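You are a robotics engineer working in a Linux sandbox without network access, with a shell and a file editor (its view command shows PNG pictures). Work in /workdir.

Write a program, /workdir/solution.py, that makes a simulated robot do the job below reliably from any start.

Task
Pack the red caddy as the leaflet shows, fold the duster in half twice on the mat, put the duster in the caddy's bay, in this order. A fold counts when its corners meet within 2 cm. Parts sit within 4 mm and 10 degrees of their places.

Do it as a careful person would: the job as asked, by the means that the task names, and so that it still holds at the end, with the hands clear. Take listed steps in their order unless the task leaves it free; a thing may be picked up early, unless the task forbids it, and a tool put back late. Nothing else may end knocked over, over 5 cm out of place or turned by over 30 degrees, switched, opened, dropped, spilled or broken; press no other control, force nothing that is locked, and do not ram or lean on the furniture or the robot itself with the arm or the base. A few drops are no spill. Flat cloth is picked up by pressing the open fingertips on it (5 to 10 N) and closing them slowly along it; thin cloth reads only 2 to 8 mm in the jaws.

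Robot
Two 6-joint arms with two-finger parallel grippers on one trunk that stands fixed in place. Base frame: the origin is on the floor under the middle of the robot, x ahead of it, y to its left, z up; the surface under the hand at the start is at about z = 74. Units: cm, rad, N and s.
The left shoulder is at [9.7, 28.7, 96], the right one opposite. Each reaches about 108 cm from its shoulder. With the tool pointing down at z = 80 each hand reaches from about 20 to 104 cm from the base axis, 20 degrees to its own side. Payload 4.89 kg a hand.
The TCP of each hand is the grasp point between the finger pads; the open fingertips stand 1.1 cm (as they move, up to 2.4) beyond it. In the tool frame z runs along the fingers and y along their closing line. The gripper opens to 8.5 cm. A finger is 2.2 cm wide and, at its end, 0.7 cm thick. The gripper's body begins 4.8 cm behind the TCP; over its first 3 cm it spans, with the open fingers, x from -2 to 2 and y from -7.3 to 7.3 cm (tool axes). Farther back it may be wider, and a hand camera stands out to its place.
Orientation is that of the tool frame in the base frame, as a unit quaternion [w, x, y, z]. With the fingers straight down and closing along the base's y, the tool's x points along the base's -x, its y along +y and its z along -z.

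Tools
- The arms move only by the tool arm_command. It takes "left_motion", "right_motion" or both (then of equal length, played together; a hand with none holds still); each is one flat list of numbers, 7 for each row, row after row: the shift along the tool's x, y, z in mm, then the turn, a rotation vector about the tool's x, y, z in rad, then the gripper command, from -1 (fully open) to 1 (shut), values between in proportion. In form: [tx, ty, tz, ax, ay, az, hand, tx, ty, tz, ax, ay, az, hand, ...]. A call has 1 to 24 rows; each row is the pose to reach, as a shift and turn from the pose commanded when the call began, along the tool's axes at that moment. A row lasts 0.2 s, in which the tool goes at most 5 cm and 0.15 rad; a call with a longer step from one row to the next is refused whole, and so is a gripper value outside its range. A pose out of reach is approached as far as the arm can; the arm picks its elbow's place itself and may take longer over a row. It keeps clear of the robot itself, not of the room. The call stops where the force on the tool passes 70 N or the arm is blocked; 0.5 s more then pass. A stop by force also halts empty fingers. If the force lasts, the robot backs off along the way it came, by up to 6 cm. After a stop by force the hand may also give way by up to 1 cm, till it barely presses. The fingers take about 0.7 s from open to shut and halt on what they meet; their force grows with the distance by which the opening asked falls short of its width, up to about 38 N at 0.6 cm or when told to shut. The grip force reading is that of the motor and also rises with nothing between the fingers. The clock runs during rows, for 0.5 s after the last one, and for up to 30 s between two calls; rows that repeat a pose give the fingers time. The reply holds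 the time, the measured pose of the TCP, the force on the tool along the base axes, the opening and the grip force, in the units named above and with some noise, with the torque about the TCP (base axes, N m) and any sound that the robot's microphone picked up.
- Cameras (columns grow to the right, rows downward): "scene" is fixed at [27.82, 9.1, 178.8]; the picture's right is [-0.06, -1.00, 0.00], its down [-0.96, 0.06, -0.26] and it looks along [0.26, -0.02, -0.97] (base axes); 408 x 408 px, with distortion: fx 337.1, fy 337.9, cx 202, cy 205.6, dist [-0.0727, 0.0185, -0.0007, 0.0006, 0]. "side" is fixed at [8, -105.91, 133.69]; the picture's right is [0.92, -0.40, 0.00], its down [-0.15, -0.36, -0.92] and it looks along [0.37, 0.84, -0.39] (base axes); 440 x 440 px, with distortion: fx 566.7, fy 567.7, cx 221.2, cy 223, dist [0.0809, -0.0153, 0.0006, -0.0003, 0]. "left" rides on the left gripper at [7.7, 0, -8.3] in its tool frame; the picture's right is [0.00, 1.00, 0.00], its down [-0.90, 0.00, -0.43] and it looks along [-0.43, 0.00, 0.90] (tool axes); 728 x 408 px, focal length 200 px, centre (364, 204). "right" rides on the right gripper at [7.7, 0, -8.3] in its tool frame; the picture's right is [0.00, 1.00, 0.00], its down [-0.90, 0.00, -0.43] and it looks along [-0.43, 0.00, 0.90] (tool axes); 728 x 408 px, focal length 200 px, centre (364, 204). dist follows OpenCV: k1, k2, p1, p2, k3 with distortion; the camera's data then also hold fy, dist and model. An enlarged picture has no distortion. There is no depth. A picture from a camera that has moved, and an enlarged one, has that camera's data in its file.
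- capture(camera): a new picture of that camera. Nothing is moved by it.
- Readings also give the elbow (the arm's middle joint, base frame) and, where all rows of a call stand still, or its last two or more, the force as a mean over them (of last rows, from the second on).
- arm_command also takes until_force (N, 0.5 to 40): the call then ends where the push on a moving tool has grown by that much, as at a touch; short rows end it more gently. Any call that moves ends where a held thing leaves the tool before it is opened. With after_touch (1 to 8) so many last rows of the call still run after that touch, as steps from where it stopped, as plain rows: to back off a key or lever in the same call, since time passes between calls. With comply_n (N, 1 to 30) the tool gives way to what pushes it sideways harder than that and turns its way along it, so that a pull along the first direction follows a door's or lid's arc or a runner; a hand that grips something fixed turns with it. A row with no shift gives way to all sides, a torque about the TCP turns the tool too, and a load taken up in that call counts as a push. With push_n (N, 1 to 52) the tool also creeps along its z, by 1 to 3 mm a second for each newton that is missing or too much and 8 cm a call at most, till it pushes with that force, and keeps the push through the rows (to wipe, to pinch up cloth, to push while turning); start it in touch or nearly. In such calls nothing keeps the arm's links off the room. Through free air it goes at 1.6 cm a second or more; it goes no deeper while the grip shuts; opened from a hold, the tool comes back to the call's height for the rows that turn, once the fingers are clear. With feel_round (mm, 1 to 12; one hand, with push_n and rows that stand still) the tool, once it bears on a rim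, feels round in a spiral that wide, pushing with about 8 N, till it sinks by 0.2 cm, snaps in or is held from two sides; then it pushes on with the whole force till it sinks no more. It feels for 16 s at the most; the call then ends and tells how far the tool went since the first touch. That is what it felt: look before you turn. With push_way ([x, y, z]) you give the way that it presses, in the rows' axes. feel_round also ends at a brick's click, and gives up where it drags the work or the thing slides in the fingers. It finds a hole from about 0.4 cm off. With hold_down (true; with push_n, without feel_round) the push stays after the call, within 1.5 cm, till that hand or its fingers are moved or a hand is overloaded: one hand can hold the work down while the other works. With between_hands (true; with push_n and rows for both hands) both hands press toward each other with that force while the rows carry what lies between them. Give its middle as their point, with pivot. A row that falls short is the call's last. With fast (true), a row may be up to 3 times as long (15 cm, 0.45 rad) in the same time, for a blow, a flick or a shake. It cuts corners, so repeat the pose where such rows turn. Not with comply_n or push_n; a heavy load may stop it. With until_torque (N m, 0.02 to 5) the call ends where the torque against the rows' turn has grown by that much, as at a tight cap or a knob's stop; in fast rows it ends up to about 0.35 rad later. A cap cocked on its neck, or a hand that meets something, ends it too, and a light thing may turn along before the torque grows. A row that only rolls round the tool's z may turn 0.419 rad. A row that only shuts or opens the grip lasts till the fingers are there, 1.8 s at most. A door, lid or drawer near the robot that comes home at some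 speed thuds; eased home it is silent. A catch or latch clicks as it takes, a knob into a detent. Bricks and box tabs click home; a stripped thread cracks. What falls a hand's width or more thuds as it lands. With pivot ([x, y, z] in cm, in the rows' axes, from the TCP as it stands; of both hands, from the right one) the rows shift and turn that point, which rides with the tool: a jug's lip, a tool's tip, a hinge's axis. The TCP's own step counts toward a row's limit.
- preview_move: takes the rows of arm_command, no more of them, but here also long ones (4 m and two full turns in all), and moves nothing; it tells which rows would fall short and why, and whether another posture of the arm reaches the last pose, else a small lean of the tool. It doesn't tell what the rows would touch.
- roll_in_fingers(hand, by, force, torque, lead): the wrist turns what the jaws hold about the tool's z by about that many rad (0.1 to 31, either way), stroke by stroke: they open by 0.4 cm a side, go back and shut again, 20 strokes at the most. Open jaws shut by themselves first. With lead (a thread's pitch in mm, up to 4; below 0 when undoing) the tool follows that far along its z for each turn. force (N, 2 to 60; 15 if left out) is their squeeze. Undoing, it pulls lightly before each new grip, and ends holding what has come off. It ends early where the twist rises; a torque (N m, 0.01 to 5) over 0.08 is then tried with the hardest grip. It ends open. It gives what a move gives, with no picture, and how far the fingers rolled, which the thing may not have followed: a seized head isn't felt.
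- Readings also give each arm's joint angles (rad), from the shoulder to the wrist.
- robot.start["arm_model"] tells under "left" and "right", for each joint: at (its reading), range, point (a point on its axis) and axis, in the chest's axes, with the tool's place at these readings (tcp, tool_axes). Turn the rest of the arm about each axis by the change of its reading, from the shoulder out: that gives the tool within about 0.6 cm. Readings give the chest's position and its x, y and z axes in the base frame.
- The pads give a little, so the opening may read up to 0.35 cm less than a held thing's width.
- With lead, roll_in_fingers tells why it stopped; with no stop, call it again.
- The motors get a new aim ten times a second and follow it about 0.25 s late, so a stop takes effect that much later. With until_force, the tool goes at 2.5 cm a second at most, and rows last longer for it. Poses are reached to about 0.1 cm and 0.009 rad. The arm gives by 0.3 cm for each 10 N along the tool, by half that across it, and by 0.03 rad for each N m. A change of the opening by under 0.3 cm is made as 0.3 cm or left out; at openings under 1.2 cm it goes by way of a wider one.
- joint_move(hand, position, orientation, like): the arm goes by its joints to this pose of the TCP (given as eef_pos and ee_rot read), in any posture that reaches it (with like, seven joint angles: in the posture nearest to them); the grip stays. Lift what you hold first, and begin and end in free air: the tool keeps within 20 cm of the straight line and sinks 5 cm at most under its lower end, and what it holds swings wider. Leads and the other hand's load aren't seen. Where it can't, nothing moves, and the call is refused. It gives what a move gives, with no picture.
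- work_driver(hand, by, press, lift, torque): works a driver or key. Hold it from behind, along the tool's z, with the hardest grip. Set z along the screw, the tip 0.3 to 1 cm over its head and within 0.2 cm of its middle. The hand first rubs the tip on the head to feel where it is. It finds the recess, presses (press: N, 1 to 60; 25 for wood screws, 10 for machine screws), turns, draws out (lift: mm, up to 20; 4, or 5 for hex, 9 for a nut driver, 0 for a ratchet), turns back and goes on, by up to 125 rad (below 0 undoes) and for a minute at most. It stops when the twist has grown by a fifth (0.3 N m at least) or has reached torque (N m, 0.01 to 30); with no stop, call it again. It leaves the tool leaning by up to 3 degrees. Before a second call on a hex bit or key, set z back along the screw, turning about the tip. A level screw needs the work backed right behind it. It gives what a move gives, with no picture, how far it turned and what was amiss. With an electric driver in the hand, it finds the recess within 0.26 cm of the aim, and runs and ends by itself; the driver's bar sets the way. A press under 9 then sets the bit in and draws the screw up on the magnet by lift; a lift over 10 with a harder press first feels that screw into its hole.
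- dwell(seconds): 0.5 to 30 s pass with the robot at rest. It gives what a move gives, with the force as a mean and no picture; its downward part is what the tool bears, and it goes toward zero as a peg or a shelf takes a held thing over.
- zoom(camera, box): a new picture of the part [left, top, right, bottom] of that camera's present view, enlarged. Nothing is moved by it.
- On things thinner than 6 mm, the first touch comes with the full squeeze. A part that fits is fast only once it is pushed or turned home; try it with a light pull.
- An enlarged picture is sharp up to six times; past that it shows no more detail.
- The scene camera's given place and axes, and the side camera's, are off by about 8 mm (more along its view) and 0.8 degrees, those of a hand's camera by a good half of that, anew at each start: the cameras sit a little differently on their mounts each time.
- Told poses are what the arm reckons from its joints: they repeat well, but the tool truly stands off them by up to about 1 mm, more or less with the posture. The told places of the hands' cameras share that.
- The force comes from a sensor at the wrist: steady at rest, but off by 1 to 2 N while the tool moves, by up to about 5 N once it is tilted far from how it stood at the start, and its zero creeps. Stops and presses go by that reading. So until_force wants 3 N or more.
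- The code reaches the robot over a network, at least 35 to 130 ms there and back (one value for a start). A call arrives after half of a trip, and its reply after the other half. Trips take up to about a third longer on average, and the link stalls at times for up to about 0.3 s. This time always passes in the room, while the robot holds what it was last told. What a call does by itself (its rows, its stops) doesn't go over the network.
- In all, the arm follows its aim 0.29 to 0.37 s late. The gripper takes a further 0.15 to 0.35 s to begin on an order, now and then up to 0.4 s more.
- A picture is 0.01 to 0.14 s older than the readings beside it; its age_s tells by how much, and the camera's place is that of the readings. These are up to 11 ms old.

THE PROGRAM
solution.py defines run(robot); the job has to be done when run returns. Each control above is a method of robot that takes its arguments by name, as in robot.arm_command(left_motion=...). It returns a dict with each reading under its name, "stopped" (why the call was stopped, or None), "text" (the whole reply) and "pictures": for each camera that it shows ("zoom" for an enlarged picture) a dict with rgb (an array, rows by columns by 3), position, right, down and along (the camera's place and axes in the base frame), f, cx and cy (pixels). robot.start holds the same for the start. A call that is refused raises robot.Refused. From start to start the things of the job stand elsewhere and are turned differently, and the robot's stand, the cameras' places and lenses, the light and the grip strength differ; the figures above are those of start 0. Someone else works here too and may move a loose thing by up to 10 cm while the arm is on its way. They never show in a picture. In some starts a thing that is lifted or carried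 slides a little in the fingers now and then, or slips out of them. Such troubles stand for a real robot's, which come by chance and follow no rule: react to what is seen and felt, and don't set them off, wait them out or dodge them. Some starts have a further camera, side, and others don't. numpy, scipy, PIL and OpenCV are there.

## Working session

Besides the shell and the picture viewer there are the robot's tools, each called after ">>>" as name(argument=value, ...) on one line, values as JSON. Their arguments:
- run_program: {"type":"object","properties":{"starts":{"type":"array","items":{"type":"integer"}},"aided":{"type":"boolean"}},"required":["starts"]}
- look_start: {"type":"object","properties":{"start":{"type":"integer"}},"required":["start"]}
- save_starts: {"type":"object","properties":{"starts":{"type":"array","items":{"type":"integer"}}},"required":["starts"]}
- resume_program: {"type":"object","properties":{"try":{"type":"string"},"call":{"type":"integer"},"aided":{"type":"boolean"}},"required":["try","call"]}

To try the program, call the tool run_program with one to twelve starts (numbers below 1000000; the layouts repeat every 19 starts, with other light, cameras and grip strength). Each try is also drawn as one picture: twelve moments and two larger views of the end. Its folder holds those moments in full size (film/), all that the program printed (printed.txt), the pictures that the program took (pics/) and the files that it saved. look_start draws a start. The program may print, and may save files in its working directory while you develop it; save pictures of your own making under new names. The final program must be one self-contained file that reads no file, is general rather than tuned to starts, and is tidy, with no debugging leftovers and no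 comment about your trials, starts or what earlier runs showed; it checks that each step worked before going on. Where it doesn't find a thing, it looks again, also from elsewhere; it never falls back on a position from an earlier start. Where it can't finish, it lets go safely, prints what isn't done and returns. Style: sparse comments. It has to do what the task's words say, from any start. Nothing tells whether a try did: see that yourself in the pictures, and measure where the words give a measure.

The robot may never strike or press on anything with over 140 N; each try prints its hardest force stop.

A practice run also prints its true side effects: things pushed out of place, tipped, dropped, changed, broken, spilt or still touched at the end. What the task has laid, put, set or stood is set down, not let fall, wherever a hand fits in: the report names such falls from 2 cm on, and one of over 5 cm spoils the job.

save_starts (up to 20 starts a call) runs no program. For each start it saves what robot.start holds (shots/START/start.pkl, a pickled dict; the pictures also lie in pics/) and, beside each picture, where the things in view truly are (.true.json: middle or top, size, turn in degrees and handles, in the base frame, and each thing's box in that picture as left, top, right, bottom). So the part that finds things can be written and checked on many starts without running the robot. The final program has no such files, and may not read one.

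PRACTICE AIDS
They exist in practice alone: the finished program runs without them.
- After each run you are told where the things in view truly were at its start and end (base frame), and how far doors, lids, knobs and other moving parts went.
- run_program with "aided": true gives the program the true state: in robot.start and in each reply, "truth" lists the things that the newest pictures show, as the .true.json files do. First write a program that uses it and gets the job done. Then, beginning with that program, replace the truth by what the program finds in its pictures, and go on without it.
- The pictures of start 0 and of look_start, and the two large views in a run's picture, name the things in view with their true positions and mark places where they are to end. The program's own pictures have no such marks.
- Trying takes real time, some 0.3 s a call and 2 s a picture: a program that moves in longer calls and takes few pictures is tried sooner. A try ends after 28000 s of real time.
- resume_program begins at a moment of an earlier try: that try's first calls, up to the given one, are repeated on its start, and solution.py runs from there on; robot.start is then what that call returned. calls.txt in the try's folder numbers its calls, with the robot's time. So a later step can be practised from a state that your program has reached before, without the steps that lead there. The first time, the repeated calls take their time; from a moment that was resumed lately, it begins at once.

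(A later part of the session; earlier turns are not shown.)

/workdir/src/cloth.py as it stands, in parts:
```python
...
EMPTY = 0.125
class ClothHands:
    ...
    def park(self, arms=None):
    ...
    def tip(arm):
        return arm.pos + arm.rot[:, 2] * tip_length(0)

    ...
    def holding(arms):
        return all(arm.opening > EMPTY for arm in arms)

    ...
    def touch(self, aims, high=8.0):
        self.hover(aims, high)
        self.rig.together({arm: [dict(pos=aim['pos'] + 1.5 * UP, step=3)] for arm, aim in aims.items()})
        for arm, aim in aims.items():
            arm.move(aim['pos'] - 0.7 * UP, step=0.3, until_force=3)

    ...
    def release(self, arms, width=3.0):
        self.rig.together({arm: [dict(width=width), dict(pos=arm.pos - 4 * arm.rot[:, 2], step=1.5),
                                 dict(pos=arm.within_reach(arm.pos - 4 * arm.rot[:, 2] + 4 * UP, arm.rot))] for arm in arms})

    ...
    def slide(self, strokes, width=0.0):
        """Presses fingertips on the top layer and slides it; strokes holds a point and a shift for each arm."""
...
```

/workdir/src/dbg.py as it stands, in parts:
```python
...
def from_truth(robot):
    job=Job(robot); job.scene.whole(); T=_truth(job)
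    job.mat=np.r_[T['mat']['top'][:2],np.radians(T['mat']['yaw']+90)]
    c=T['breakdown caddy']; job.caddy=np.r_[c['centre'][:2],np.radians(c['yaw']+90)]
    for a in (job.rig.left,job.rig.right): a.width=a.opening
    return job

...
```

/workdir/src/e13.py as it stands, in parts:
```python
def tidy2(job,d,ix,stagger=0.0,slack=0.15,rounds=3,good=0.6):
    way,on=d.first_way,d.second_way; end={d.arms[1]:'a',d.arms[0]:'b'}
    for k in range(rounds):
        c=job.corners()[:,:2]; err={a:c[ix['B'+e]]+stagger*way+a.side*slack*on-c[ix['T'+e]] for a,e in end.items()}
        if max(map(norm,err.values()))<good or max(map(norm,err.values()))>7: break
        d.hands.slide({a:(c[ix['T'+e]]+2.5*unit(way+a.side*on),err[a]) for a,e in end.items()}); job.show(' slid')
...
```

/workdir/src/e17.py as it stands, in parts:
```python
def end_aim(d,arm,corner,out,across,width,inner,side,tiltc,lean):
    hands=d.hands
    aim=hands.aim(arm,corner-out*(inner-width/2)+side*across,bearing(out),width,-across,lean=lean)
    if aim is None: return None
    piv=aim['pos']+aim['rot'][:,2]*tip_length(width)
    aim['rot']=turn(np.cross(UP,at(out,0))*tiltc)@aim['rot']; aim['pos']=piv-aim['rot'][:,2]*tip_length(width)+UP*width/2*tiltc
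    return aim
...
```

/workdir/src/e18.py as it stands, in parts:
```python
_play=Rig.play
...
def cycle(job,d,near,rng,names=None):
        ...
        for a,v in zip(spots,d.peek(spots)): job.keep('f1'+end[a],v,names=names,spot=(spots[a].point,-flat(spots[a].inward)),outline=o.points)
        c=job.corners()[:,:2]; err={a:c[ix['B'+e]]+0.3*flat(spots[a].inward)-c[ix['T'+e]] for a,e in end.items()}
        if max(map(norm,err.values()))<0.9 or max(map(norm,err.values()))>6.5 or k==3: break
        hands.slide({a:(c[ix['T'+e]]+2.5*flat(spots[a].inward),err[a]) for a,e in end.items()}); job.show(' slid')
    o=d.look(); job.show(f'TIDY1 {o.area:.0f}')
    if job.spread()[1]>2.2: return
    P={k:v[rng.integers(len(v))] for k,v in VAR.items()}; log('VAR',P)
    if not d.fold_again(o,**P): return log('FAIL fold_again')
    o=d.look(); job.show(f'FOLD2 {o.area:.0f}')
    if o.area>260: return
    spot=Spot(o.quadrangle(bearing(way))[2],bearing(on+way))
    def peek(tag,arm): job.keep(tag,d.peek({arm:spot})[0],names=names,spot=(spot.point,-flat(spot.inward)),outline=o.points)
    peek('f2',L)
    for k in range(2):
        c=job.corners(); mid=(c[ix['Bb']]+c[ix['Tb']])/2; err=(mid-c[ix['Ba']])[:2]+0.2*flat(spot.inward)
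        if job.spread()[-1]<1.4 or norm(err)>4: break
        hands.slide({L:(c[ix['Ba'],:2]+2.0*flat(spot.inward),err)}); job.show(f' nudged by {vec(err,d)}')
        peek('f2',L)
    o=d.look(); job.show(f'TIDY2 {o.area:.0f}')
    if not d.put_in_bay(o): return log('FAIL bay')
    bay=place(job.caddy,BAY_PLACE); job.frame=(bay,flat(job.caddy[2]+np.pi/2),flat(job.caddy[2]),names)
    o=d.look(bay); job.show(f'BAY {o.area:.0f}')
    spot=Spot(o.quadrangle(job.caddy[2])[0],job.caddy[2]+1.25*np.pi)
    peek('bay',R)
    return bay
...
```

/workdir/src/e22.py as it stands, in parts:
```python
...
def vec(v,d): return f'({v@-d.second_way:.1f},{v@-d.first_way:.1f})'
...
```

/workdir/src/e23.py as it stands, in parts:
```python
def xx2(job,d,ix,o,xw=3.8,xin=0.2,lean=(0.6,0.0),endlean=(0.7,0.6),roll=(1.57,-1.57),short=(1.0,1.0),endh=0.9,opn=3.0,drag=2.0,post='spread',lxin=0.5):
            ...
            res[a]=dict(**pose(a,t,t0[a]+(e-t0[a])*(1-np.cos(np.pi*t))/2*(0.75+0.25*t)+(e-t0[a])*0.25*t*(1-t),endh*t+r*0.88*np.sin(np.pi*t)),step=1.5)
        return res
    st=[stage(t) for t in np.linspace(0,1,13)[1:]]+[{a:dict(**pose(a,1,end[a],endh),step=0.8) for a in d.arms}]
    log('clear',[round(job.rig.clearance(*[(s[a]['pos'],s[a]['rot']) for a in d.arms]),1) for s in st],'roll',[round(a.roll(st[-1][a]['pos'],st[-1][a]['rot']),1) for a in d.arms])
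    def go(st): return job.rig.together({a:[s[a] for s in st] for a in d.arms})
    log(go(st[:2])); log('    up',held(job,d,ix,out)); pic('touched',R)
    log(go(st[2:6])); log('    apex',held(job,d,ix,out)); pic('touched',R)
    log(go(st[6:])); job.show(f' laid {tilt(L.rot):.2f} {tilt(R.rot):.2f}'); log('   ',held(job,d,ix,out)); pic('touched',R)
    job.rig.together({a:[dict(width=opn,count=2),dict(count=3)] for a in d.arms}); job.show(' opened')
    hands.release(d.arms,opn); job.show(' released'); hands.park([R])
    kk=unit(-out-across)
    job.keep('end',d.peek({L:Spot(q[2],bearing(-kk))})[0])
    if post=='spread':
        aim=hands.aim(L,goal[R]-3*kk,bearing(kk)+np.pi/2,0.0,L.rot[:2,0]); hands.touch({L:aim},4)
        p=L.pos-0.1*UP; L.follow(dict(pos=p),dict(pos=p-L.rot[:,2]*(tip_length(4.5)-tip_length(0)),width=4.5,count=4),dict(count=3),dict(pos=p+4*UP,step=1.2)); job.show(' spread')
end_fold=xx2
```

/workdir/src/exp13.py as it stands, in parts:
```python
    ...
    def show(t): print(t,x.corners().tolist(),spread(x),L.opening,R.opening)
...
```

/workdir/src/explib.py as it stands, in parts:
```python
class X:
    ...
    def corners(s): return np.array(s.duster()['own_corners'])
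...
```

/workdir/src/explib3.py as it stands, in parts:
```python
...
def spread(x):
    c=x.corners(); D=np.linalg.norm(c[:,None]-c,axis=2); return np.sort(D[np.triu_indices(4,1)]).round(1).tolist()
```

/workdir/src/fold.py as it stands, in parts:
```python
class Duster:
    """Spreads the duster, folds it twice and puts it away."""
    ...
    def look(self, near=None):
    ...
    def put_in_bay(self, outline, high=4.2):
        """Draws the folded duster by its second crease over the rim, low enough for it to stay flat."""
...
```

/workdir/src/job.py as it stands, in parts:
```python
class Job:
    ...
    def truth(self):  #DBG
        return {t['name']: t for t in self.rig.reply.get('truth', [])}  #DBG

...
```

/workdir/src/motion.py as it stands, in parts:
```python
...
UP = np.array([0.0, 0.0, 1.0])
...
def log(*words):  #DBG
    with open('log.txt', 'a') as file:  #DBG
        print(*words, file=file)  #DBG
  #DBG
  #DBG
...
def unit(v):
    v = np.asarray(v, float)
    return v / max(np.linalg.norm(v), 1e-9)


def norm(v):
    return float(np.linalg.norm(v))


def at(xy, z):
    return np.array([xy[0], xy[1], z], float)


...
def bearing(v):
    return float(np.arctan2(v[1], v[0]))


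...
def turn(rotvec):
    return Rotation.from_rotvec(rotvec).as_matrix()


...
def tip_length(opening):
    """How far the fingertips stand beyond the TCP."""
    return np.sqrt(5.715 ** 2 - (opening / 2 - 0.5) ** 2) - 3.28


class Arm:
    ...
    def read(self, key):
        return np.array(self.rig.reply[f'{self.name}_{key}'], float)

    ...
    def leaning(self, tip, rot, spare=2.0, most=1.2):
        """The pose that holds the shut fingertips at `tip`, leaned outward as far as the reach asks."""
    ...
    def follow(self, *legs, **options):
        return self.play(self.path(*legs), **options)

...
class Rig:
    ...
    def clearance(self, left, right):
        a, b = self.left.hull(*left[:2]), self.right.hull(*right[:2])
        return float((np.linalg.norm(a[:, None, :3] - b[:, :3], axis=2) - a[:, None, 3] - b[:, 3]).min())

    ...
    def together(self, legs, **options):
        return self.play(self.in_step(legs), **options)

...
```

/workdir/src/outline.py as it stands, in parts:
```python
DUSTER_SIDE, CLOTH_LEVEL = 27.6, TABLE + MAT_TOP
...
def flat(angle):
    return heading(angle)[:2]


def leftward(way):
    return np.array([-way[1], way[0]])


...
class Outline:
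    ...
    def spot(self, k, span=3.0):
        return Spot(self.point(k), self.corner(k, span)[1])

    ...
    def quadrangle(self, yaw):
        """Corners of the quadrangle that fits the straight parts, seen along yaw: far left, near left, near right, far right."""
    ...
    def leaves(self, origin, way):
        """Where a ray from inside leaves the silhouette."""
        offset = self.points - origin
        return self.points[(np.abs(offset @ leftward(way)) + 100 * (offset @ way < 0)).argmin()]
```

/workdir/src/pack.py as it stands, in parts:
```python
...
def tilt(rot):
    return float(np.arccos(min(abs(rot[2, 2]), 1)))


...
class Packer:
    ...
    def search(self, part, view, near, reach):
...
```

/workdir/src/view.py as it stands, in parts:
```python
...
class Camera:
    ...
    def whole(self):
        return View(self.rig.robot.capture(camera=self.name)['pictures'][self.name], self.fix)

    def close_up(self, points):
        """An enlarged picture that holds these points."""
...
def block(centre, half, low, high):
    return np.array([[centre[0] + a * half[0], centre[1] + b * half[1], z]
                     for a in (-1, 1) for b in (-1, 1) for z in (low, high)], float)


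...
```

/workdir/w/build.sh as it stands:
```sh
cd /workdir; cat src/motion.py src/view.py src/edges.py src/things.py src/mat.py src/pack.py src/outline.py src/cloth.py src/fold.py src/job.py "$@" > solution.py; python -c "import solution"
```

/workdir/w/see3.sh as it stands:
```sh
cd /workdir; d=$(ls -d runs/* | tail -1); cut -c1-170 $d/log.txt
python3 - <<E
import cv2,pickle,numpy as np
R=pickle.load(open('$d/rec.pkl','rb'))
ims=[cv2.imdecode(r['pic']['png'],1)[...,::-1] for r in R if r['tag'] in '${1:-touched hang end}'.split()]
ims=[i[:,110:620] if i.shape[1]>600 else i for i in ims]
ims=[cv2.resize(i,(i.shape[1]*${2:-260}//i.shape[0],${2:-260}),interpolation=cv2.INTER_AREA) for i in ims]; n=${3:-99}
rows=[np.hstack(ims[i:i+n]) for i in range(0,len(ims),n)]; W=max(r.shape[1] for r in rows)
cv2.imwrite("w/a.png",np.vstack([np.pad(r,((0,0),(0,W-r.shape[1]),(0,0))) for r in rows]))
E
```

View /workdir/w/a.png

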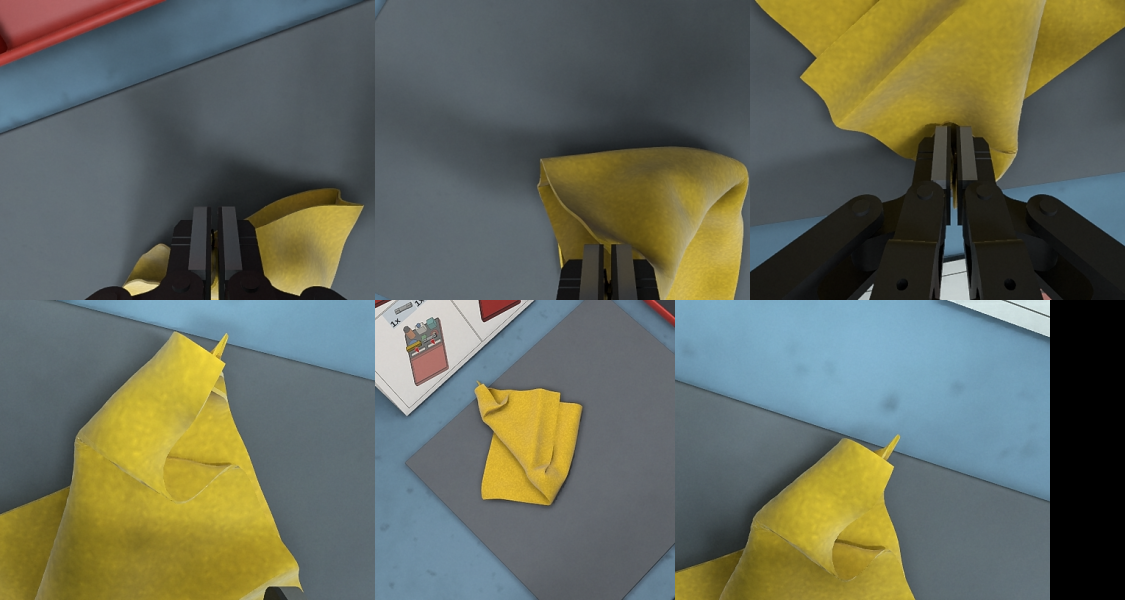

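```bash
cd /workdir && cat src/e20.py; for r in 066 067 068 069 070 071 072; do echo == $r; grep -v "^start\|slid\|TIDY" runs/${r}_start13/log.txt | cut -c1-190 | head -12; done
```

```text
def trial(job,d,ix,kind,width,inset,press=0.25,dip=0.0,side=1.0):
    hands=d.hands; R=d.arms[1]; way,on=d.first_way,d.second_way; k=unit(on-way)
    c=job.corners(); tip=c[ix['Ba'],:2]; before=f"T-B {vec((c[ix['Ta']]-c[ix['Ba']])[:2],d)} z {c[ix['Ba'],2]-74.5:.1f},{c[ix['Ta'],2]-74.5:.1f}"
    if kind=='X':
        aim=hands.aim(R,tip-inset*k,bearing(k)+np.pi/2,width,k); hands.touch({R:aim},4); hands.gather([R],press=press); out=k; pull=0.3
    else:
        hands.touch({R:end_aim(d,R,tip,on,way,width,inset,side,dip,0)},4); plough(job,[R],on,dip,press); out=on; pull=inset-0.3
    f=R.read('contact_force')[2]; p0=R.pos+press*UP
    R.follow(dict(pos=p0+4*UP-at(on,0)*2.5,step=1.3),dict(count=2)); c=job.corners(); t=hands.tip(R)
    job.keep('touched',job.hand_camera.close_up(block(hands.tip(R),(4,4),74.5,80)))
    log(f'TRIAL {kind} w {width} in {inset} press {press} dip {dip} side {side} | {before} | F {f:.0f} open {R.opening}',*[n+str(np.array([(c[ix[n]]-t)[:2]@out,(c[ix[n]]-t)[:2]@leftward(out),(c[ix[n]]-t)[2]]).round(1)) for n in ('Ta','Ba')],'mat',np.round(job.truth()['mat']['top'][:2]-job.mat[:2],1) if 'mat' in job.truth() else '')
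    p1=p0+0.5*UP+at(out,0)*pull
    R.follow(dict(pos=p1,step=1.0),dict(width=3.0,count=2),dict(count=2),dict(pos=p1+at(out,0)*5,step=1.3),dict(pos=p1+at(out,0)*5+4*UP))
    c=job.corners()[:,:2]
    hands.slide({R:(c[ix['Ta']]-1.3*k,np.clip(c[ix['Ba']]-c[ix['Ta']]-0.1*k,-4,4))},2.0)
def vec(v,d): return f'({v@-d.second_way:.1f},{v@-d.first_way:.1f})'
def run(robot):
    job=from_truth(robot); job.hand_camera.fix=np.array(FIX); job.duster=d=Duster(job); way,on=d.first_way,d.second_way
    d.hands.park()
    ix={n:i for i,n in NAMES.items()}; job.frame=(d.site[:2],-on,-way,NAMES); job.show('start')
    tidy2(job,d,ix,rounds=1); d.hands.park([d.arms[0]])
    for v in VAR: trial(job,d,ix,*v)
== 066
 ploughed t548 Ba(-11.2,6.6,0.1) Bb(13.4,7.7,0.1) Ta(-11.1,5.4,1.4) Tb(13.0,7.8,0.8) [0.8, 1.7]
    Ta[0.2 0.2 1.8] Ba[ 0.3 -0.9  0.5] [0.0, 0.24]
    up Ta[0.2 0.3 1.3] Ba[ 0.5 -1.  -0.1] [0.0, 0.2]
 apex t552 Ba(0.1,7.6,10.5) Bb(13.4,7.6,0.1) Ta(0.1,6.2,12.0) Tb(13.0,7.8,0.8) [0.8, 2.0]
    Ta[0.2 0.3 1.3] Ba[ 0.2 -1.1 -0.2] [0.0, 0.2]
 laid t555 Ba(11.2,8.3,1.4) Bb(13.4,7.6,0.1) Ta(11.7,6.7,2.5) Tb(14.0,7.5,0.8) 3.1
    Ta[-0.1  0.6  1.3] Ba[ 0.3 -1.1  0.2] [0.0, 0.2]
 released t558 Ba(11.1,8.6,1.1) Bb(13.4,7.6,0.1) Ta(12.7,7.4,2.2) Tb(14.0,7.5,0.8) 3.1
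 patted t565 Ba(11.2,8.7,1.0) Bb(13.4,7.6,0.1) Ta(12.9,7.4,2.0) Tb(14.0,7.5,0.7) 3.0
FOLD2 198 t569 Ba(11.2,8.7,1.0) Bb(13.4,7.6,0.1) Ta(12.9,7.4,2.0) Tb(14.0,7.5,0.7) 3.0
== 067
FOLD1 371 t520 Ba(-14.1,6.4,0.9) Bb(13.3,7.6,0.1) Ta(-11.6,5.8,0.5) Tb(15.2,4.0,0.7) [2.6, 4.1]
VAR {'short': 1.0}
   edge off [ 0.2 -0.3]
   ploughed [0.24, 0.27] t552 Ba(-12.1,6.3,0.0) Bb(13.4,7.6,0.1) Ta(-11.4,5.0,0.8) Tb(12.9,7.8,0.8) [0.9, 1.7]
   up [0.24, 0.24] t554 Ba(-11.4,6.4,0.1) Bb(13.5,7.7,0.1) Ta(-8.2,5.2,4.7) Tb(13.0,7.9,0.8) [0.9, 5.7]
   laid [0.24, 0.24] tilt [0.46, 0.09] t560 Ba(3.9,5.9,4.4) Bb(13.5,7.7,0.1) Ta(12.7,6.7,1.8) Tb(13.2,8.0,0.4) 10.7
FOLD2 195 t566 Ba(3.1,4.5,2.0) Bb(13.5,7.7,0.1) Ta(15.1,6.7,1.1) Tb(14.1,7.6,0.1) [0.6, 1.6]
   carry 0.41
BAY 180 t602 Ba(-4.0,4.0,2.9) Bb(7.6,5.9,0.0) Ta(5.8,3.3,1.3) Tb(7.7,5.7,0.3) [0.4, 3.2]
== 068
 crease 0.2 t544 Ba(-13.1,6.6,0.2) Bb(14.5,8.1,0.1) Ta(-12.8,6.0,0.3) Tb(14.0,8.2,0.8) [0.6, 0.9]
 raised t547 Ba(-13.5,8.3,0.2) Bb(13.6,7.1,0.1) Ta(-14.4,5.6,0.1) Tb(12.4,7.3,0.7) [1.4, 2.8]
clear 2.973487078177838
 touched t556 Ba(-13.5,8.3,0.2) Bb(13.6,7.1,0.1) Ta(-14.4,5.4,0.1) Tb(12.4,7.3,0.7) [1.4, 3.0]
 ploughed t559 Ba(-11.7,7.9,1.1) Bb(13.6,7.1,0.1) Ta(-11.5,5.2,0.5) Tb(12.1,7.4,0.7) [1.6, 2.8]
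    Ta[0.1 0.7 0.8] Ba[ 0.1 -2.1  1.4] [0.2, 0.2]
    up Ta[0.1 0.7 0.3] Ba[ 0.2 -2.   0.9] [0.2, 0.2]
 laid t567 Ba(12.4,9.2,2.7) Bb(13.6,7.1,0.1) Ta(12.7,6.7,1.4) Tb(12.3,7.5,0.2) 3.5
    Ta[-0.   0.8  0.2] Ba[-0.  -1.6  1.5] [0.2, 0.2]
 released t569 Ba(13.3,9.6,0.8) Bb(13.6,7.1,0.1) Ta(14.2,7.0,1.0) Tb(12.3,7.5,0.2) 2.8
FOLD2 217 t573 Ba(13.3,9.6,0.8) Bb(13.6,7.1,0.1) Ta(14.2,7.0,1.0) Tb(12.3,7.5,0.2) 2.8
== 069
TRIAL X w 6.2 in 1.7 press 0.25 dip 0.0 side 1.0 | T-B (0.4,-0.4) z 0.1,0.3 | F 4 open 0.92 Ta[ 0.5 -0.5  1.2] Ba[ 1.6 -0.4  1.2] mat [0. 0.]
TRIAL X w 5.2 in 1.2 press 0.25 dip 0.0 side 1.0 | T-B (0.1,-1.4) z 0.1,0.1 | F 4 open 0.99 Ta[0.6 0.3 1. ] Ba[0.9 0.2 0.9] mat [0. 0.]
TRIAL X w 7.0 in 2.2 press 0.25 dip 0.0 side 1.0 | T-B (0.1,-0.4) z 0.3,0.1 | F 4 open 0.51 Ta[2.3 0.3 0.9] Ba[2.2 0.3 0.2] mat [0. 0.]
TRIAL X w 6.2 in 1.7 press 0.25 dip 0.0 side 1.0 | T-B (0.8,-0.4) z 0.3,0.9 | F 7 open 0.37 Ta[0.3 0.1 1.7] Ba[1.5 0.1 0.1] mat [0. 0.]
TRIAL X w 5.2 in 1.2 press 0.25 dip 0.0 side 1.0 | T-B (0.6,-0.4) z 0.1,0.8 | F 8 open 0.41 Ta[ 0.2 -0.1  1.3] Ba[1.1 0.  0.2] mat [0. 0.]
TRIAL X w 7.0 in 2.2 press 0.25 dip 0.0 side 1.0 | T-B (0.1,-1.3) z 0.1,0.9 | F 6 open 0.41 Ta[0.7 0.  1.5] Ba[2.1 0.2 1. ] mat [0. 0.]
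== 070
tip off (0.0,0.1) (0.7,-0.3) (0.3,-0.4)
clear 2.4081214313445187 [-1.37, -0.56]
 gathered t552 Ba(-13.6,5.8,0.8) Bb(12.9,7.8,0.1) Ta(-13.4,5.5,1.0) Tb(12.4,8.1,0.8) [0.4, 0.9]
    Ta[ 0.4 -0.1  1.1] Ba[ 0.5 -0.4  0.9] [0.31, 0.44]
  clear [3.9] [-0.35, -1.5]
    up Ta[ 0.4 -0.3  0.9] Ba[ 0.4 -0.5  0.8] [0.17, 0.37]
  clear [5.8, 5.0, 4.5] [0.66, -1.83]
 laid t560 Ba(12.3,7.6,1.7) Bb(12.9,7.8,0.1) Ta(12.3,7.8,2.7) Tb(12.6,8.1,0.2) 2.7
    Ta[ 0.  -0.5  1.5] Ba[ 0.  -0.4  0.5] [0.17, 0.37]
 released t562 Ba(15.3,7.1,2.5) Bb(12.9,7.8,0.1) Ta(17.9,5.3,3.2) Tb(12.6,8.1,0.2) 6.7
FOLD2 177 t566 Ba(15.3,7.1,2.5) Bb(12.9,7.8,0.1) Ta(17.9,5.3,3.2) Tb(12.6,8.1,0.2) 6.7
== 071
 squeezed t545 Ba(-13.6,6.6,0.7) Bb(12.9,7.9,0.1) Ta(-13.0,6.1,0.8) Tb(12.5,8.1,0.8) [0.8, 0.8]
 opened t548 Ba(-13.7,6.6,0.8) Bb(12.9,7.9,0.1) Ta(-13.5,6.4,0.9) Tb(12.5,8.1,0.8) [0.3, 0.8]
 touched t559 Ba(-13.8,6.4,0.8) Bb(12.9,7.9,0.1) Ta(-13.9,6.2,0.8) Tb(12.5,8.1,0.8) [0.2, 0.8]
 ploughed t562 Ba(-11.5,6.6,1.0) Bb(13.9,8.8,0.1) Ta(-11.8,5.6,1.1) Tb(12.8,9.8,0.8) [1.0, 1.7]
    Ta[0.4 0.1 1.3] Ba[ 0.1 -0.9  1.2] [0.0, 0.85]
    up Ta[0.1 0.1 1.1] Ba[ 0.1 -0.4  1. ] [0.0, 0.27]
 laid t569 Ba(12.6,7.5,2.3) Bb(14.0,8.8,0.1) Ta(12.6,7.1,2.4) Tb(12.9,9.8,0.3) 3.5
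    Ta[0.  0.3 1.2] Ba[-0.  -0.1  1.1] [0.0, 0.27]
 opened t572 Ba(13.4,7.6,2.4) Bb(14.1,8.8,0.1) Ta(12.8,7.3,2.7) Tb(12.9,9.8,0.5) 3.4
 released t574 Ba(13.9,7.8,1.8) Bb(14.1,8.8,0.1) Ta(14.5,7.6,2.0) Tb(12.9,9.8,0.1) 3.3
FOLD2 191 t578 Ba(13.9,7.8,1.8) Bb(14.1,8.8,0.1) Ta(14.5,7.6,2.0) Tb(12.9,9.8,0.1) 3.3
== 072
 crease 0.24 t547 Ba(-14.3,5.9,0.1) Bb(13.4,7.7,0.1) Ta(-13.9,5.6,0.3) Tb(13.0,7.9,0.8) [0.5, 0.8]
 squeezed t551 Ba(-13.3,5.2,0.9) Bb(13.3,7.8,0.1) Ta(-13.2,4.9,2.2) Tb(12.9,8.1,0.7) [0.8, 1.3]
 opened t554 Ba(-13.8,5.2,0.7) Bb(13.3,7.8,0.1) Ta(-14.4,5.2,0.9) Tb(12.9,8.1,0.7) [0.6, 0.8]
 down [ 0.7 -0.1  0.1] t559 Ba(-13.7,5.1,0.8) Bb(13.3,7.8,0.1) Ta(-14.2,5.3,1.0) Tb(12.9,8.1,0.7) [0.6, 0.8]
 ploughed t562 Ba(-11.9,5.1,0.1) Bb(13.3,7.8,0.1) Ta(-12.0,4.9,0.1) Tb(12.8,8.1,0.7) [0.2, 0.9]
    Ta[ 0.   0.7 -0.2] Ba[-0.1  0.5 -0.2] [0.24, 0.2]
    up Ta[ 0.1  0.7 -0.2] Ba[ 4.   1.6 -3.8] [0.2, 0.2]
 laid t568 Ba(2.1,2.0,3.4) Bb(13.3,7.8,0.1) Ta(12.0,6.6,1.4) Tb(13.2,8.1,0.7) [0.7, 2.0]
    Ta[ 0.1  0.8 -0.2] Ba[10.2  5.4  1.8] [0.2, 0.2]
 opened t571 Ba(1.6,2.3,2.5) Bb(13.3,7.8,0.1) Ta(12.0,6.6,2.0) Tb(13.3,8.1,0.5) [0.5, 2.4]
 swept t574 Ba(2.2,1.8,2.0) Bb(13.3,7.8,0.1) Ta(13.4,7.4,1.8) Tb(13.2,8.1,0.2) [0.4, 1.7]
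FOLD2 184 t578 Ba(2.2,1.8,2.0) Bb(13.3,7.8,0.1) Ta(13.4,7.4,1.8) Tb(13.2,8.1,0.2) [0.4, 1.7]
```

```bash
cd /workdir && cat > src/e24.py <<'E'

def plough3(job,a,out,dip,press,lead=2,share=1.0,pace=0.5):
    p0=a.pos-press*UP; width=a.width
    gaps=[*np.arange(width,1.2,-pace),0.6,0]; cmd=[g if g>1.2 else 0 for g in gaps]+[0]*(lead+3); gaps=[width]*lead+gaps+[0,0,0]
    a.follow(dict(pos=p0),dict(count=2)); f=a.read('contact_force')[2]
    a.follow(*[dict(pos=p0-a.rot[:,2]*(tip_length(g)-tip_length(width))-at(out*share,dip*0.5)*(width-g)/2,width=w) for g,w in zip(gaps,cmd)])
    return f
def trial(job,d,ix,kind,width,inner,dip,press,side=1.0,share=1.0):
    hands=d.hands; R=d.arms[1]; way,on=d.first_way,d.second_way; k=unit(on-way)
    c=job.corners(); tip=c[ix['Ba'],:2]; before=f"T-B {vec((c[ix['Ta']]-c[ix['Ba']])[:2],d)} z {c[ix['Ba'],2]-74.5:.1f},{c[ix['Ta'],2]-74.5:.1f}"
    out=on if kind=='V' else k
    hands.touch({R:end_aim(d,R,tip,out,-leftward(out),width,inner,side*(kind=='V'),dip,0)},4); f0=plough3(job,R,out,dip,press,share=share)
    def rel():
        c=job.corners(); t=hands.tip(R)
        return ' '.join('%s(%.1f %.1f %.1f)'%(n[0],(c[ix[n]]-t)[:2]@out,(c[ix[n]]-t)[:2]@leftward(out),(c[ix[n]]-t)[2]) for n in ('Ta','Ba'))
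    f=R.read('contact_force')[2]; p0=R.pos+press*UP; r0=rel()
    R.follow(dict(pos=p0+4*UP-at(on,0)*2.5,step=1.3),dict(count=2))
    job.keep('touched',job.hand_camera.close_up(block(hands.tip(R),(4,4),74.5,80)))
    log(f'{kind} {width} {inner} {dip} {press} {share}| {before} | F {f0:.0f} {f:.0f} {r0} | {rel()} {R.opening}')
    p1=p0+0.5*UP+at(out,0)*(inner-0.8)
    R.follow(dict(pos=p1,step=1.0),dict(width=3.0,count=2),dict(count=2),dict(pos=p1+at(out,0)*5,step=1.3),dict(pos=p1+at(out,0)*5+4*UP))
    for n in range(2):
        c=job.corners(); err=(c[ix['Ba']]-c[ix['Ta']])[:2]
        if n and norm(err)<0.7 and c[ix['Ta'],2]<75.1: break
        hands.slide({R:(c[ix['Ta'],:2]-1.5*k,np.clip(err-0.1*k,-4,4))},2.0)
def run(robot):
    job=from_truth(robot); job.hand_camera.fix=np.array(FIX); job.duster=d=Duster(job); way,on=d.first_way,d.second_way
    d.hands.park()
    ix={n:i for i,n in NAMES.items()}; job.frame=(d.site[:2],-on,-way,NAMES); job.show('start')
    tidy2(job,d,ix,rounds=1); d.hands.park([d.arms[0]])
    for v in VAR: trial(job,d,ix,*v)
    job.scene.whole(); log(job.truth()['mat']['top'])
E
cat > w/p.py <<'E'
NAMES={0:'Tb',1:'Bb',2:'Ba',3:'Ta'}; FIX=[-0.009,0.002,0.002,-0.125,-0.041,-0.364]
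VAR=[('D',4.2,3.2,0.05,0.4),('V',4.2,3.2,0.05,0.4),('D',4.2,3.2,0.1,0.4),('V',5.2,4.2,0.05,0.4),('D',5.2,4.2,0.05,0.4),('V',4.2,3.2,0.05,0.8),('D',3.4,2.4,0.05,0.4),('V',3.4,2.4,0.05,0.4)]*2
E
sh w/build.sh src/dbg.py src/e13.py src/e17.py src/e22.py src/e24.py w/p.py; python -c "import mujoco"
```

```text
(no output)
```

>>> resume_program(try="047_start13", call=279, aided=true)

```text
start 13: the program ran to its end; ended at 1095 s after 268 calls; force stops 0; side effects: kit cloth is still touched; picture: runs/078_start13/film.png
truly, at the start (base frame, cm): breakdown caddy middle [76.5, -38.5, 75.3], turned -90.0 degrees; chain lube can middle [86.0, -18.5, 79.4], turned -90.0 degrees; brake fluid bottle middle [86.0, 3.5, 78.4], turned -90.0 degrees; bulb carton middle [86.0, -7.5, 77.3], turned -90.0 degrees; patch tin middle [75.5, -7.5, 75.7], turned -90.0 degrees; fuse carton middle [65.5, -18.5, 75.6], turned -90.0 degrees; tape roll middle [75.5, 3.5, 75.4], turned -90.0 degrees; spark plug carton middle [75.5, -18.5, 75.6], turned -90.0 degrees; box spanner middle [65.5, -2.5, 75.5], turned -90.0 degrees; duster middle [92.3, 24.4, 76.0], its own corners [[85.7, 31.3, 75.3], [90.9, 24.9, 74.2], [88.4, 19.4, 77.6], [97.4, 33.9, 74.1]], 29% lying open; mat top [75.5, -7.5, 74.5], turned -90.0 degrees; caddy's bay top [67.9, -38.5, 74.3], turned -90.0 degrees; rubber mat middle [75.5, -7.5, 74.2], turned -90.0 degrees
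truly, at the end (base frame, cm): breakdown caddy middle [76.5, -38.7, 75.3], turned -89.0 degrees; chain lube can middle [91.1, -32.4, 80.3], turned -89.0 degrees; brake fluid bottle middle [91.1, -38.6, 79.3], turned -90.0 degrees; bulb carton middle [91.1, -44.8, 78.2], turned -90.0 degrees; patch tin middle [85.0, -32.5, 76.6], turned -89.0 degrees; fuse carton middle [85.0, -38.8, 76.5], turned -90.0 degrees; tape roll middle [85.2, -44.8, 76.3], turned -89.0 degrees; spark plug carton middle [79.4, -34.0, 76.5], turned -89.0 degrees; box spanner middle [79.6, -43.5, 76.4], turned -89.0 degrees; duster middle [81.4, 1.9, 76.0], its own corners [[92.2, -5.0, 74.6], [84.1, 0.8, 76.0], [79.9, -2.2, 75.7], [81.1, -2.6, 75.4]], 23% lying open; mat top [75.6, -7.4, 74.5], turned -90.0 degrees; caddy's bay top [67.9, -38.8, 74.3], turned -89.0 degrees; rubber mat middle [75.6, -7.4, 74.2], turned -90.0 degrees; leaflet middle [106.7, -14.8, 87.3], turned -89.0 degrees
```

```bash
cd /workdir && sh w/see3.sh "touched end" 200 8
```

```text
start t518 Ba(-14.1,6.4,0.9) Bb(13.3,7.6,0.1) Ta(-11.6,5.8,0.5) Tb(15.2,4.0,0.7) [2.6, 4.1]
 slid t531 Ba(-14.2,6.4,0.1) Bb(13.3,7.6,0.1) Ta(-13.9,6.1,0.3) Tb(12.9,7.8,0.8) [0.5, 0.8]
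D 4.2 3.2 0.05 0.4 1.0| T-B (0.4,-0.4) z 0.1,0.3 | F 8 11 T(0.3 0.1 1.3) B(0.2 0.1 0.8) | T(0.1 0.1 0.8) B(0.1 -0.0 0.3) 0.24
V 4.2 3.2 0.05 0.4 1.0| T-B (-1.2,0.6) z 0.1,0.1 | F 7 9 T(1.0 1.8 0.3) B(0.7 0.9 0.2) | T(1.0 1.6 -1.0) B(3.6 1.6 -3.8) 0.82
D 4.2 3.2 0.1 0.4 1.0| T-B (-0.8,0.2) z 0.2,0.1 | F 8 10 T(0.6 -0.3 0.4) B(0.3 0.2 1.0) | T(0.1 -0.4 -0.0) B(4.6 -1.1 -3.4) 0.85
V 5.2 4.2 0.05 0.4 1.0| T-B (-1.2,0.4) z 0.1,0.1 | F 0 5 T(2.6 1.0 0.8) B(4.3 1.0 -0.4) | T(2.9 0.4 -0.6) B(-0.9 1.1 -4.6) 0.27
D 5.2 4.2 0.05 0.4 1.0| T-B (-4.0,0.4) z 0.1,0.1 | F 1 5 T(7.6 -2.7 -0.2) B(3.9 0.1 -0.2) | T(8.2 -3.1 -4.6) B(2.2 -0.4 -4.6) 0.54
V 4.2 3.2 0.05 0.8 1.0| T-B (-6.6,1.2) z 0.1,0.1 | F 14 14 T(9.6 2.2 0.5) B(2.6 1.2 0.5) | T(11.6 2.2 -4.3) B(5.1 1.1 -4.3) 0.44
D 3.4 2.4 0.05 0.4 1.0| T-B (-6.6,2.2) z 0.1,0.1 | F 6 11 T(8.5 -3.1 -0.1) B(2.1 -0.0 -0.1) | T(10.3 -4.8 -4.5) B(1.7 -1.6 -4.5) 0.71
V 3.4 2.4 0.05 0.4 1.0| T-B (-4.7,3.4) z 0.1,0.4 | F 5 10 T(4.6 5.0 -0.1) B(1.8 1.4 -0.4) | T(3.1 4.6 -3.8) B(2.7 3.3 -3.2) 0.31
D 4.2 3.2 0.05 0.4 1.0| T-B (-7.3,0.6) z 0.1,0.1 | F 5 7 T(5.0 -0.1 0.1) B(3.9 -0.4 -0.1) | T(4.5 -0.4 -1.7) B(4.1 -1.2 -0.8) 0.61
V 4.2 3.2 0.05 0.4 1.0| T-B (1.3,0.6) z 0.3,0.1 | F 6 12 T(1.8 1.5 0.2) B(2.0 1.0 -0.0) | T(2.0 1.6 -1.0) B(2.1 0.9 -0.9) 0.61
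D 4.2 3.2 0.1 0.4 1.0| T-B (1.1,1.6) z 0.5,0.2 | F 7 15 T(3.3 2.0 0.4) B(1.1 -0.3 0.4) | T(4.2 0.3 -2.8) B(0.5 -0.3 -0.5) 0.54
V 5.2 4.2 0.05 0.4 1.0| T-B (1.1,2.8) z 0.3,0.4 | F 5 5 T(2.9 3.7 -0.0) B(3.0 1.2 -0.2) | T(3.6 3.8 -0.9) B(3.3 1.3 -1.3) 0.75
D 5.2 4.2 0.05 0.4 1.0| T-B (-1.3,1.8) z 0.7,0.4 | F 6 9 T(3.0 0.6 1.7) B(2.1 -1.0 0.4) | T(3.5 -0.2 -2.2) B(2.7 -2.1 -2.9) 0.31
V 4.2 3.2 0.05 0.8 1.0| T-B (-2.7,3.3) z 1.2,1.7 | F 11 10 T(4.5 4.1 1.9) B(2.8 1.2 0.8) | T(5.9 3.6 -3.5) B(5.4 1.2 -3.9) 0.24
D 3.4 2.4 0.05 0.4 1.0| T-B (-2.4,2.8) z 1.5,1.8 | F 6 5 T(3.4 2.4 0.4) B(2.1 0.3 0.6) | T(3.1 2.0 -2.9) B(2.7 -0.9 -3.0) 0.27
V 3.4 2.4 0.05 0.4 1.0| T-B (0.0,2.0) z 1.1,1.4 | F 6 2 T(0.5 1.6 0.9) B(1.8 1.2 -0.1) | T(1.8 1.7 -1.7) B(2.9 0.2 -3.1) 0.2
[75.6, -7.4, 74.5]
```

View /workdir/w/a.png

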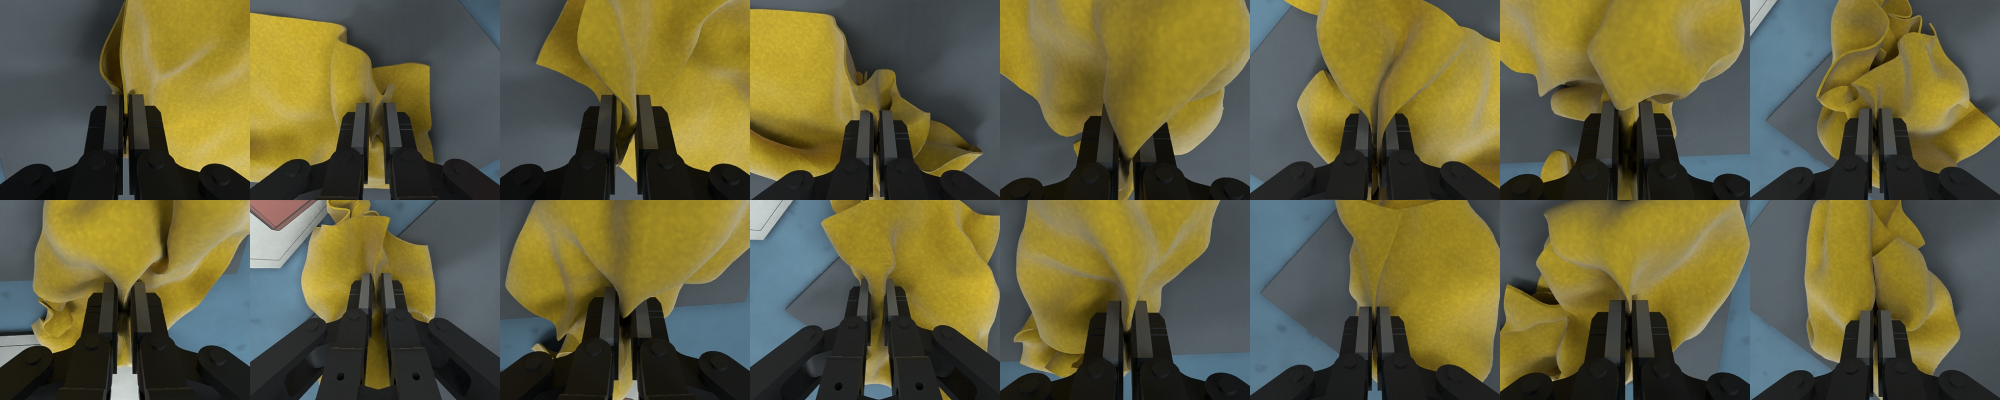

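```bash
cd /workdir && cat > src/e25.py <<'E'

def plough_aim(hands,arm,edge,out,away,width,inner,dip,lean=0.0):
    aim=hands.aim(arm,edge-out*(inner-width/2),bearing(out),width,away,lean=lean)
    if aim is None: return None
    piv=aim['pos']+aim['rot'][:,2]*tip_length(width); rot=turn(np.cross(UP,at(out,0))*dip)@aim['rot']
    return dict(pos=piv-rot[:,2]*tip_length(width)+UP*width/2*dip,rot=rot,width=width)
def plough(a,out,dip,press,lead=2,pace=0.5):
    p0=a.pos-press*UP; width=a.width
    gaps=[*np.arange(width,1.2,-pace),0.6,0]; cmd=[g if g>1.2 else 0 for g in gaps]+[0]*(lead+3); gaps=[width]*lead+gaps+[0,0,0]
    a.follow(dict(pos=p0),*[dict(pos=p0-a.rot[:,2]*(tip_length(g)-tip_length(width))-at(out,dip*0.5)*(width-g)/2,width=w) for g,w in zip(gaps,cmd)])
def fold3(d,o,mode='D',dip=0.08,width=4.2,press=0.4,lmode='off',llean=0.3,tiltend=0.7,short=1.6,endh=1.0):
    job=d.job; ix=job.ix; hands=d.hands; L,R=d.arms; way,on=d.first_way,d.second_way
    q=o.quadrangle(bearing(way)); out=unit(q[1]-q[2]); across=leftward(-out); k=unit(out-across); kk=unit(-out-across)
    tip=o.points[(o.points@k).argmax()]; goal=o.points[(o.points@kk).argmax()]
    crease=o.leaves(q[0]-2.5*out-4*across,across); ca=o.leaves(crease-0.9*across-2*out,out)
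    cb=o.leaves(o.leaves(q[3]+2.5*out-4*across,across)-0.9*across+2*out,-out)
    def rel():
        c=job.corners(); t=hands.tip(R)
        return ' '.join('%s(%.1f %.1f %.1f)'%(n[0],(c[ix[n]]-t)[:2]@ro,(c[ix[n]]-t)[:2]@leftward(ro),(c[ix[n]]-t)[2]) for n in ('Ta','Ba'))+f' {L.opening} {R.opening}'
    def pic(tag): job.keep(tag,job.hand_camera.close_up(block(hands.tip(R),(5,5),74.5,80)),ix=ix,tip=hands.tip(R),rot=R.rot,mode=mode,out=out)
    ro=out if mode=='V' else k; alpha=0 if mode=='V' else np.pi/4
    side=1.0*across*(mode=='V')
    if mode=='XD':
        aim=hands.aim(R,tip-0.9*k,bearing(k)+np.pi/2,5.0,k); hands.touch({R:aim},6); p0=R.pos-0.2*UP
        R.follow(dict(pos=p0),dict(pos=p0+UP*(tip_length(1.7)-tip_length(5)),width=1.7,count=5),dict(count=3),dict(pos=p0+0.4*UP),dict(width=3.6,count=2),dict(count=2),dict(pos=p0+4*UP,step=1.5))
        job.show('  raised')
    aims={R:plough_aim(hands,R,tip+side,ro,-across,width,width-1,dip),
          L:plough_aim(hands,L,ca,out,across,4.4,{'off':3.4,'on':5.0}[lmode],{'off':0.02,'on':0.0}[lmode],llean)}
    if not all(aims.values()): return log('  no aim')
    log('  clear %.1f'%job.rig.clearance(*[(aims[a]['pos'],aims[a]['rot']) for a in d.arms]),'tip off',vec(tip-job.corners()[ix['Ba'],:2],d))
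    hands.touch(aims,6); plough(R,ro,dip,press); plough(L,out,0.0,0.3); log('  shut',rel())
    t0={a:hands.tip(a)[:2] for a in d.arms}; rots={a:a.rot for a in d.arms}
    fo={R:ro-2*(ro@out)*out,L:-out}; end={R:goal+side-short*fo[R],L:cb+2.0*out}
    def stage(t):
        res={}
        for a in d.arms:
            e=end[a]+1.5*out; r=norm(e-t0[a])/2
            rot=turn(np.cross(UP,at(fo[a],0))*tiltend*max(0,2*t-1))@turn(-UP*2*alpha*(a is R)*t)@rots[a]
            res[a]=dict(**a.leaning(at(t0[a]+(e-t0[a])*((1-np.cos(np.pi*t))/2*(0.75+0.25*t)+0.25*t*(1-t)),CLOTH_LEVEL+(endh+0.3)*t+r*0.88*np.sin(np.pi*t)),rot,1.0),step=1.5)
        return res
    st=[stage(t) for t in np.linspace(0,1,11)[1:]]
    st.append({a:dict(**a.leaning(at(end[a],CLOTH_LEVEL+endh),st[-1][a]['rot'],1.0),step=0.8) for a in d.arms})
    def go(st): return job.rig.together({a:[s[a] for s in st] for a in d.arms})
    go(st[:1]+st[:1]); log('  up',rel()); pic('up')
    c=job.corners(); bad=max(norm(c[ix[n]]-hands.tip(R)) for n in ('Ta','Ba'))>2.8
    if bad or not hands.holding(d.arms):
        log('MISS','R'*int(bad),'L'*(L.opening<=EMPTY))
        go([{a:dict(**a.leaning(at(t0[a]+1.5*out,CLOTH_LEVEL+0.8),rots[a],1.0),step=1.2) for a in d.arms}]); hands.release(d.arms); return False
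    go(st[1:]); job.show(f'  laid {tilt(L.rot):.2f} {tilt(R.rot):.2f}'); log('  ',rel())
    hands.release(d.arms,2.6)
    return True
Duster.fold_again=fold3
E
python3 - <<'E'
s=open('/workdir/src/e18.py').read()
s=s.replace("""    if not d.put_in_bay(o)""","""    if job.spread()[-1]>2.2: return
    if not d.put_in_bay(o)""")
s=s.replace("hands.slide({L:(c[ix['Ba'],:2]+2.0*flat(spot.inward),err)})","hands.slide({L:(c[ix['Ba'],:2]+1.2*flat(spot.inward),err)},2.0)")
s=s.replace("o=d.look(); job.show(f'FOLD2 {o.area:.0f}')","o=d.look(); job.show(f'FOLD2 {o.area:.0f}'); job.keep('end',job.scene.close_up(block(o.centre,(14,14),74,75)))")
open('/workdir/src/e18.py','w').write(s)
E
cat > w/p.py <<'E'
NAMES={0:'Tb',1:'Bb',2:'Ba',3:'Ta'}; CYCLES=1
VAR=dict(mode=['D'])
E
sh w/build.sh src/dbg.py src/e18.py src/e25.py w/p.py
```

```text
(no output)
```

>>> resume_program(try="047_start13", call=279, aided=true)

```text
start 13: the program ran to its end; ended at 562 s after 31 calls; force stops 0; side effects: none; picture: runs/079_start13/film.png
truly, at the start (base frame, cm): breakdown caddy middle [76.5, -38.5, 75.3], turned -90.0 degrees; chain lube can middle [86.0, -18.5, 79.4], turned -90.0 degrees; brake fluid bottle middle [86.0, 3.5, 78.4], turned -90.0 degrees; bulb carton middle [86.0, -7.5, 77.3], turned -90.0 degrees; patch tin middle [75.5, -7.5, 75.7], turned -90.0 degrees; fuse carton middle [65.5, -18.5, 75.6], turned -90.0 degrees; tape roll middle [75.5, 3.5, 75.4], turned -90.0 degrees; spark plug carton middle [75.5, -18.5, 75.6], turned -90.0 degrees; box spanner middle [65.5, -2.5, 75.5], turned -90.0 degrees; duster middle [92.3, 24.4, 76.0], its own corners [[85.7, 31.3, 75.3], [90.9, 24.9, 74.2], [88.4, 19.4, 77.6], [97.4, 33.9, 74.1]],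 29% lying open; mat top [75.5, -7.5, 74.5], turned -90.0 degrees; caddy's bay top [67.9, -38.5, 74.3], turned -90.0 degrees; rubber mat middle [75.5, -7.5, 74.2], turned -90.0 degrees
truly, at the end (base frame, cm): breakdown caddy middle [76.5, -38.5, 75.3], turned -90.0 degrees; chain lube can middle [91.2, -32.3, 80.3], turned -90.0 degrees; brake fluid bottle middle [91.2, -38.5, 79.3], turned -90.0 degrees; bulb carton middle [91.0, -44.7, 78.2], turned -90.0 degrees; patch tin middle [85.0, -32.4, 76.6], turned -90.0 degrees; fuse carton middle [85.0, -38.7, 76.5], turned -90.0 degrees; tape roll middle [85.2, -44.7, 76.3], turned -90.0 degrees; spark plug carton middle [79.5, -33.8, 76.5], turned -90.0 degrees; box spanner middle [79.6, -43.3, 76.4], turned -90.0 degrees; duster middle [73.0, -8.8, 74.9], its own corners [[86.6, -4.2, 75.2], [87.5, -3.3, 74.6], [68.3, -21.8, 75.1], [67.1, -22.0, 74.6]], 48% lying open; mat top [75.5, -7.5, 74.5], turned -90.0 degrees; caddy's bay top [67.9, -38.5, 74.3], turned -90.0 degrees; rubber mat middle [75.5, -7.5, 74.2], turned -90.0 degrees; leaflet middle [106.7, -14.8, 87.3], turned -89.0 degrees
```

```bash
cd /workdir && sh w/see3.sh "up f2 end bay" 260 5
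```

```text
FOLD1 371 t520 Ba(-14.1,6.4,0.9) Bb(13.3,7.6,0.1) Ta(-11.6,5.8,0.5) Tb(15.2,4.0,0.7) [2.6, 4.1]
 slid t535 Ba(-14.3,6.4,0.1) Bb(13.3,7.6,0.1) Ta(-13.9,6.0,0.3) Tb(13.0,7.6,0.7) [0.5, 0.7]
TIDY1 352 t541 Ba(-14.3,6.4,0.1) Bb(13.3,7.6,0.1) Ta(-13.9,6.0,0.3) Tb(13.0,7.6,0.7) [0.5, 0.7]
VAR {'mode': 'D'}
  clear 3.9 tip off (0.0,-0.2)
   STOP ['fold3', 'plough', 'follow', 'play'] stopped in row 4 (left hand): the held thing left the tool; the commanded pose i []
  shut T(0.3 0.2 1.1) B(0.3 0.3 0.5) 3.26 0.24
  up T(0.2 0.1 1.0) B(2.8 -0.4 -2.1) 0.2 0.24
MISS R 
FAIL fold_again
```

View /workdir/w/a.png

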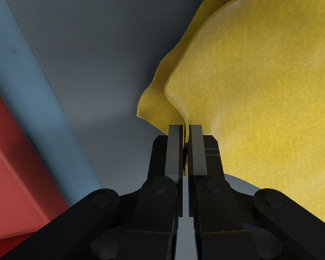

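```bash
cd /workdir && grep -h -o "stopped in row[^\"]*" runs/07*/calls.txt | sort | uniq -c | sort -rn | head -5; sed -n 20,24p runs/079_start13/calls.txt | cut -c1-200; grep -n "left the tool\|stopped" src/pack.py | head; cat >> src/e25.py <<'E'
def play(self, plans, persist=False, **options):
    import re
    length = max(map(len, plans.values()))
    plans = {arm: poses + poses[-1:] * (length - len(poses)) for arm, poses in plans.items()}
    while True:
        r=_play(self,plans,**options)
        m=re.search(r'row (\d+).*held thing left',r or '')
        if r and 'until_force' not in options: log('   STOP',r[:70])
        if not(m and persist) or int(m[1])>=length: return r
        plans={a:p[int(m[1]):] for a,p in plans.items()}; length-=int(m[1])
Rig.play=play
E
python3 - <<'E'
s=open('/workdir/src/e25.py').read()
s=s.replace("for g,w in zip(gaps,cmd)])","for g,w in zip(gaps,cmd)],persist=True)")
s=s.replace("""    hands.release(d.arms,2.6)
""","""    job.rig.together({a:[dict(width=opn,count=2),dict(count=3)] for a in d.arms}); job.show('  opened')
    def rear(a,s,h):
        p=a.leaning(at(end[a]+s*fo[a],CLOTH_LEVEL+h),st[-1][a]['rot'],1.0); r=p['rot']
        low=min((p['pos']+r[:,2]*tip_length(opn)+sy*r[:,1]*(opn/2+0.7)+sx*1.1*r[:,0])[2] for sx in(1,-1) for sy in (1,-1))
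        return dict(pos=p['pos']+UP*(CLOTH_LEVEL+h-low),rot=r,step=0.8)
    if sweep: job.rig.together({a:[rear(a,0,sweeph),rear(a,sweep,sweeph),rear(a,sweep,5)] for a in d.arms})
    else: hands.release(d.arms,opn)
""").replace("endh=1.0):","endh=1.0,opn=2.6,sweep=0,sweeph=0.9):")
open('/workdir/src/e25.py','w').write(s)
E
cat > w/p.py <<'E'
NAMES={0:'Tb',1:'Bb',2:'Ba',3:'Ta'}; CYCLES=1
VAR=dict(mode=['V'],width=[6.2],dip=[0.06],press=[0.6],short=[3.6],sweep=[6.0])
E
sh w/build.sh src/dbg.py src/e18.py src/e25.py w/p.py
```

```text
20 34.2 s arm_command
21 34.2 s zoom
22 36.5 s arm_command
23 37.8 s arm_command
24 37.9 s zoom
43:        stopped = self.arm.follow(*legs, **options)
44:        if stopped:
45:            raise Failed(f'a move was stopped ({stopped})')
```

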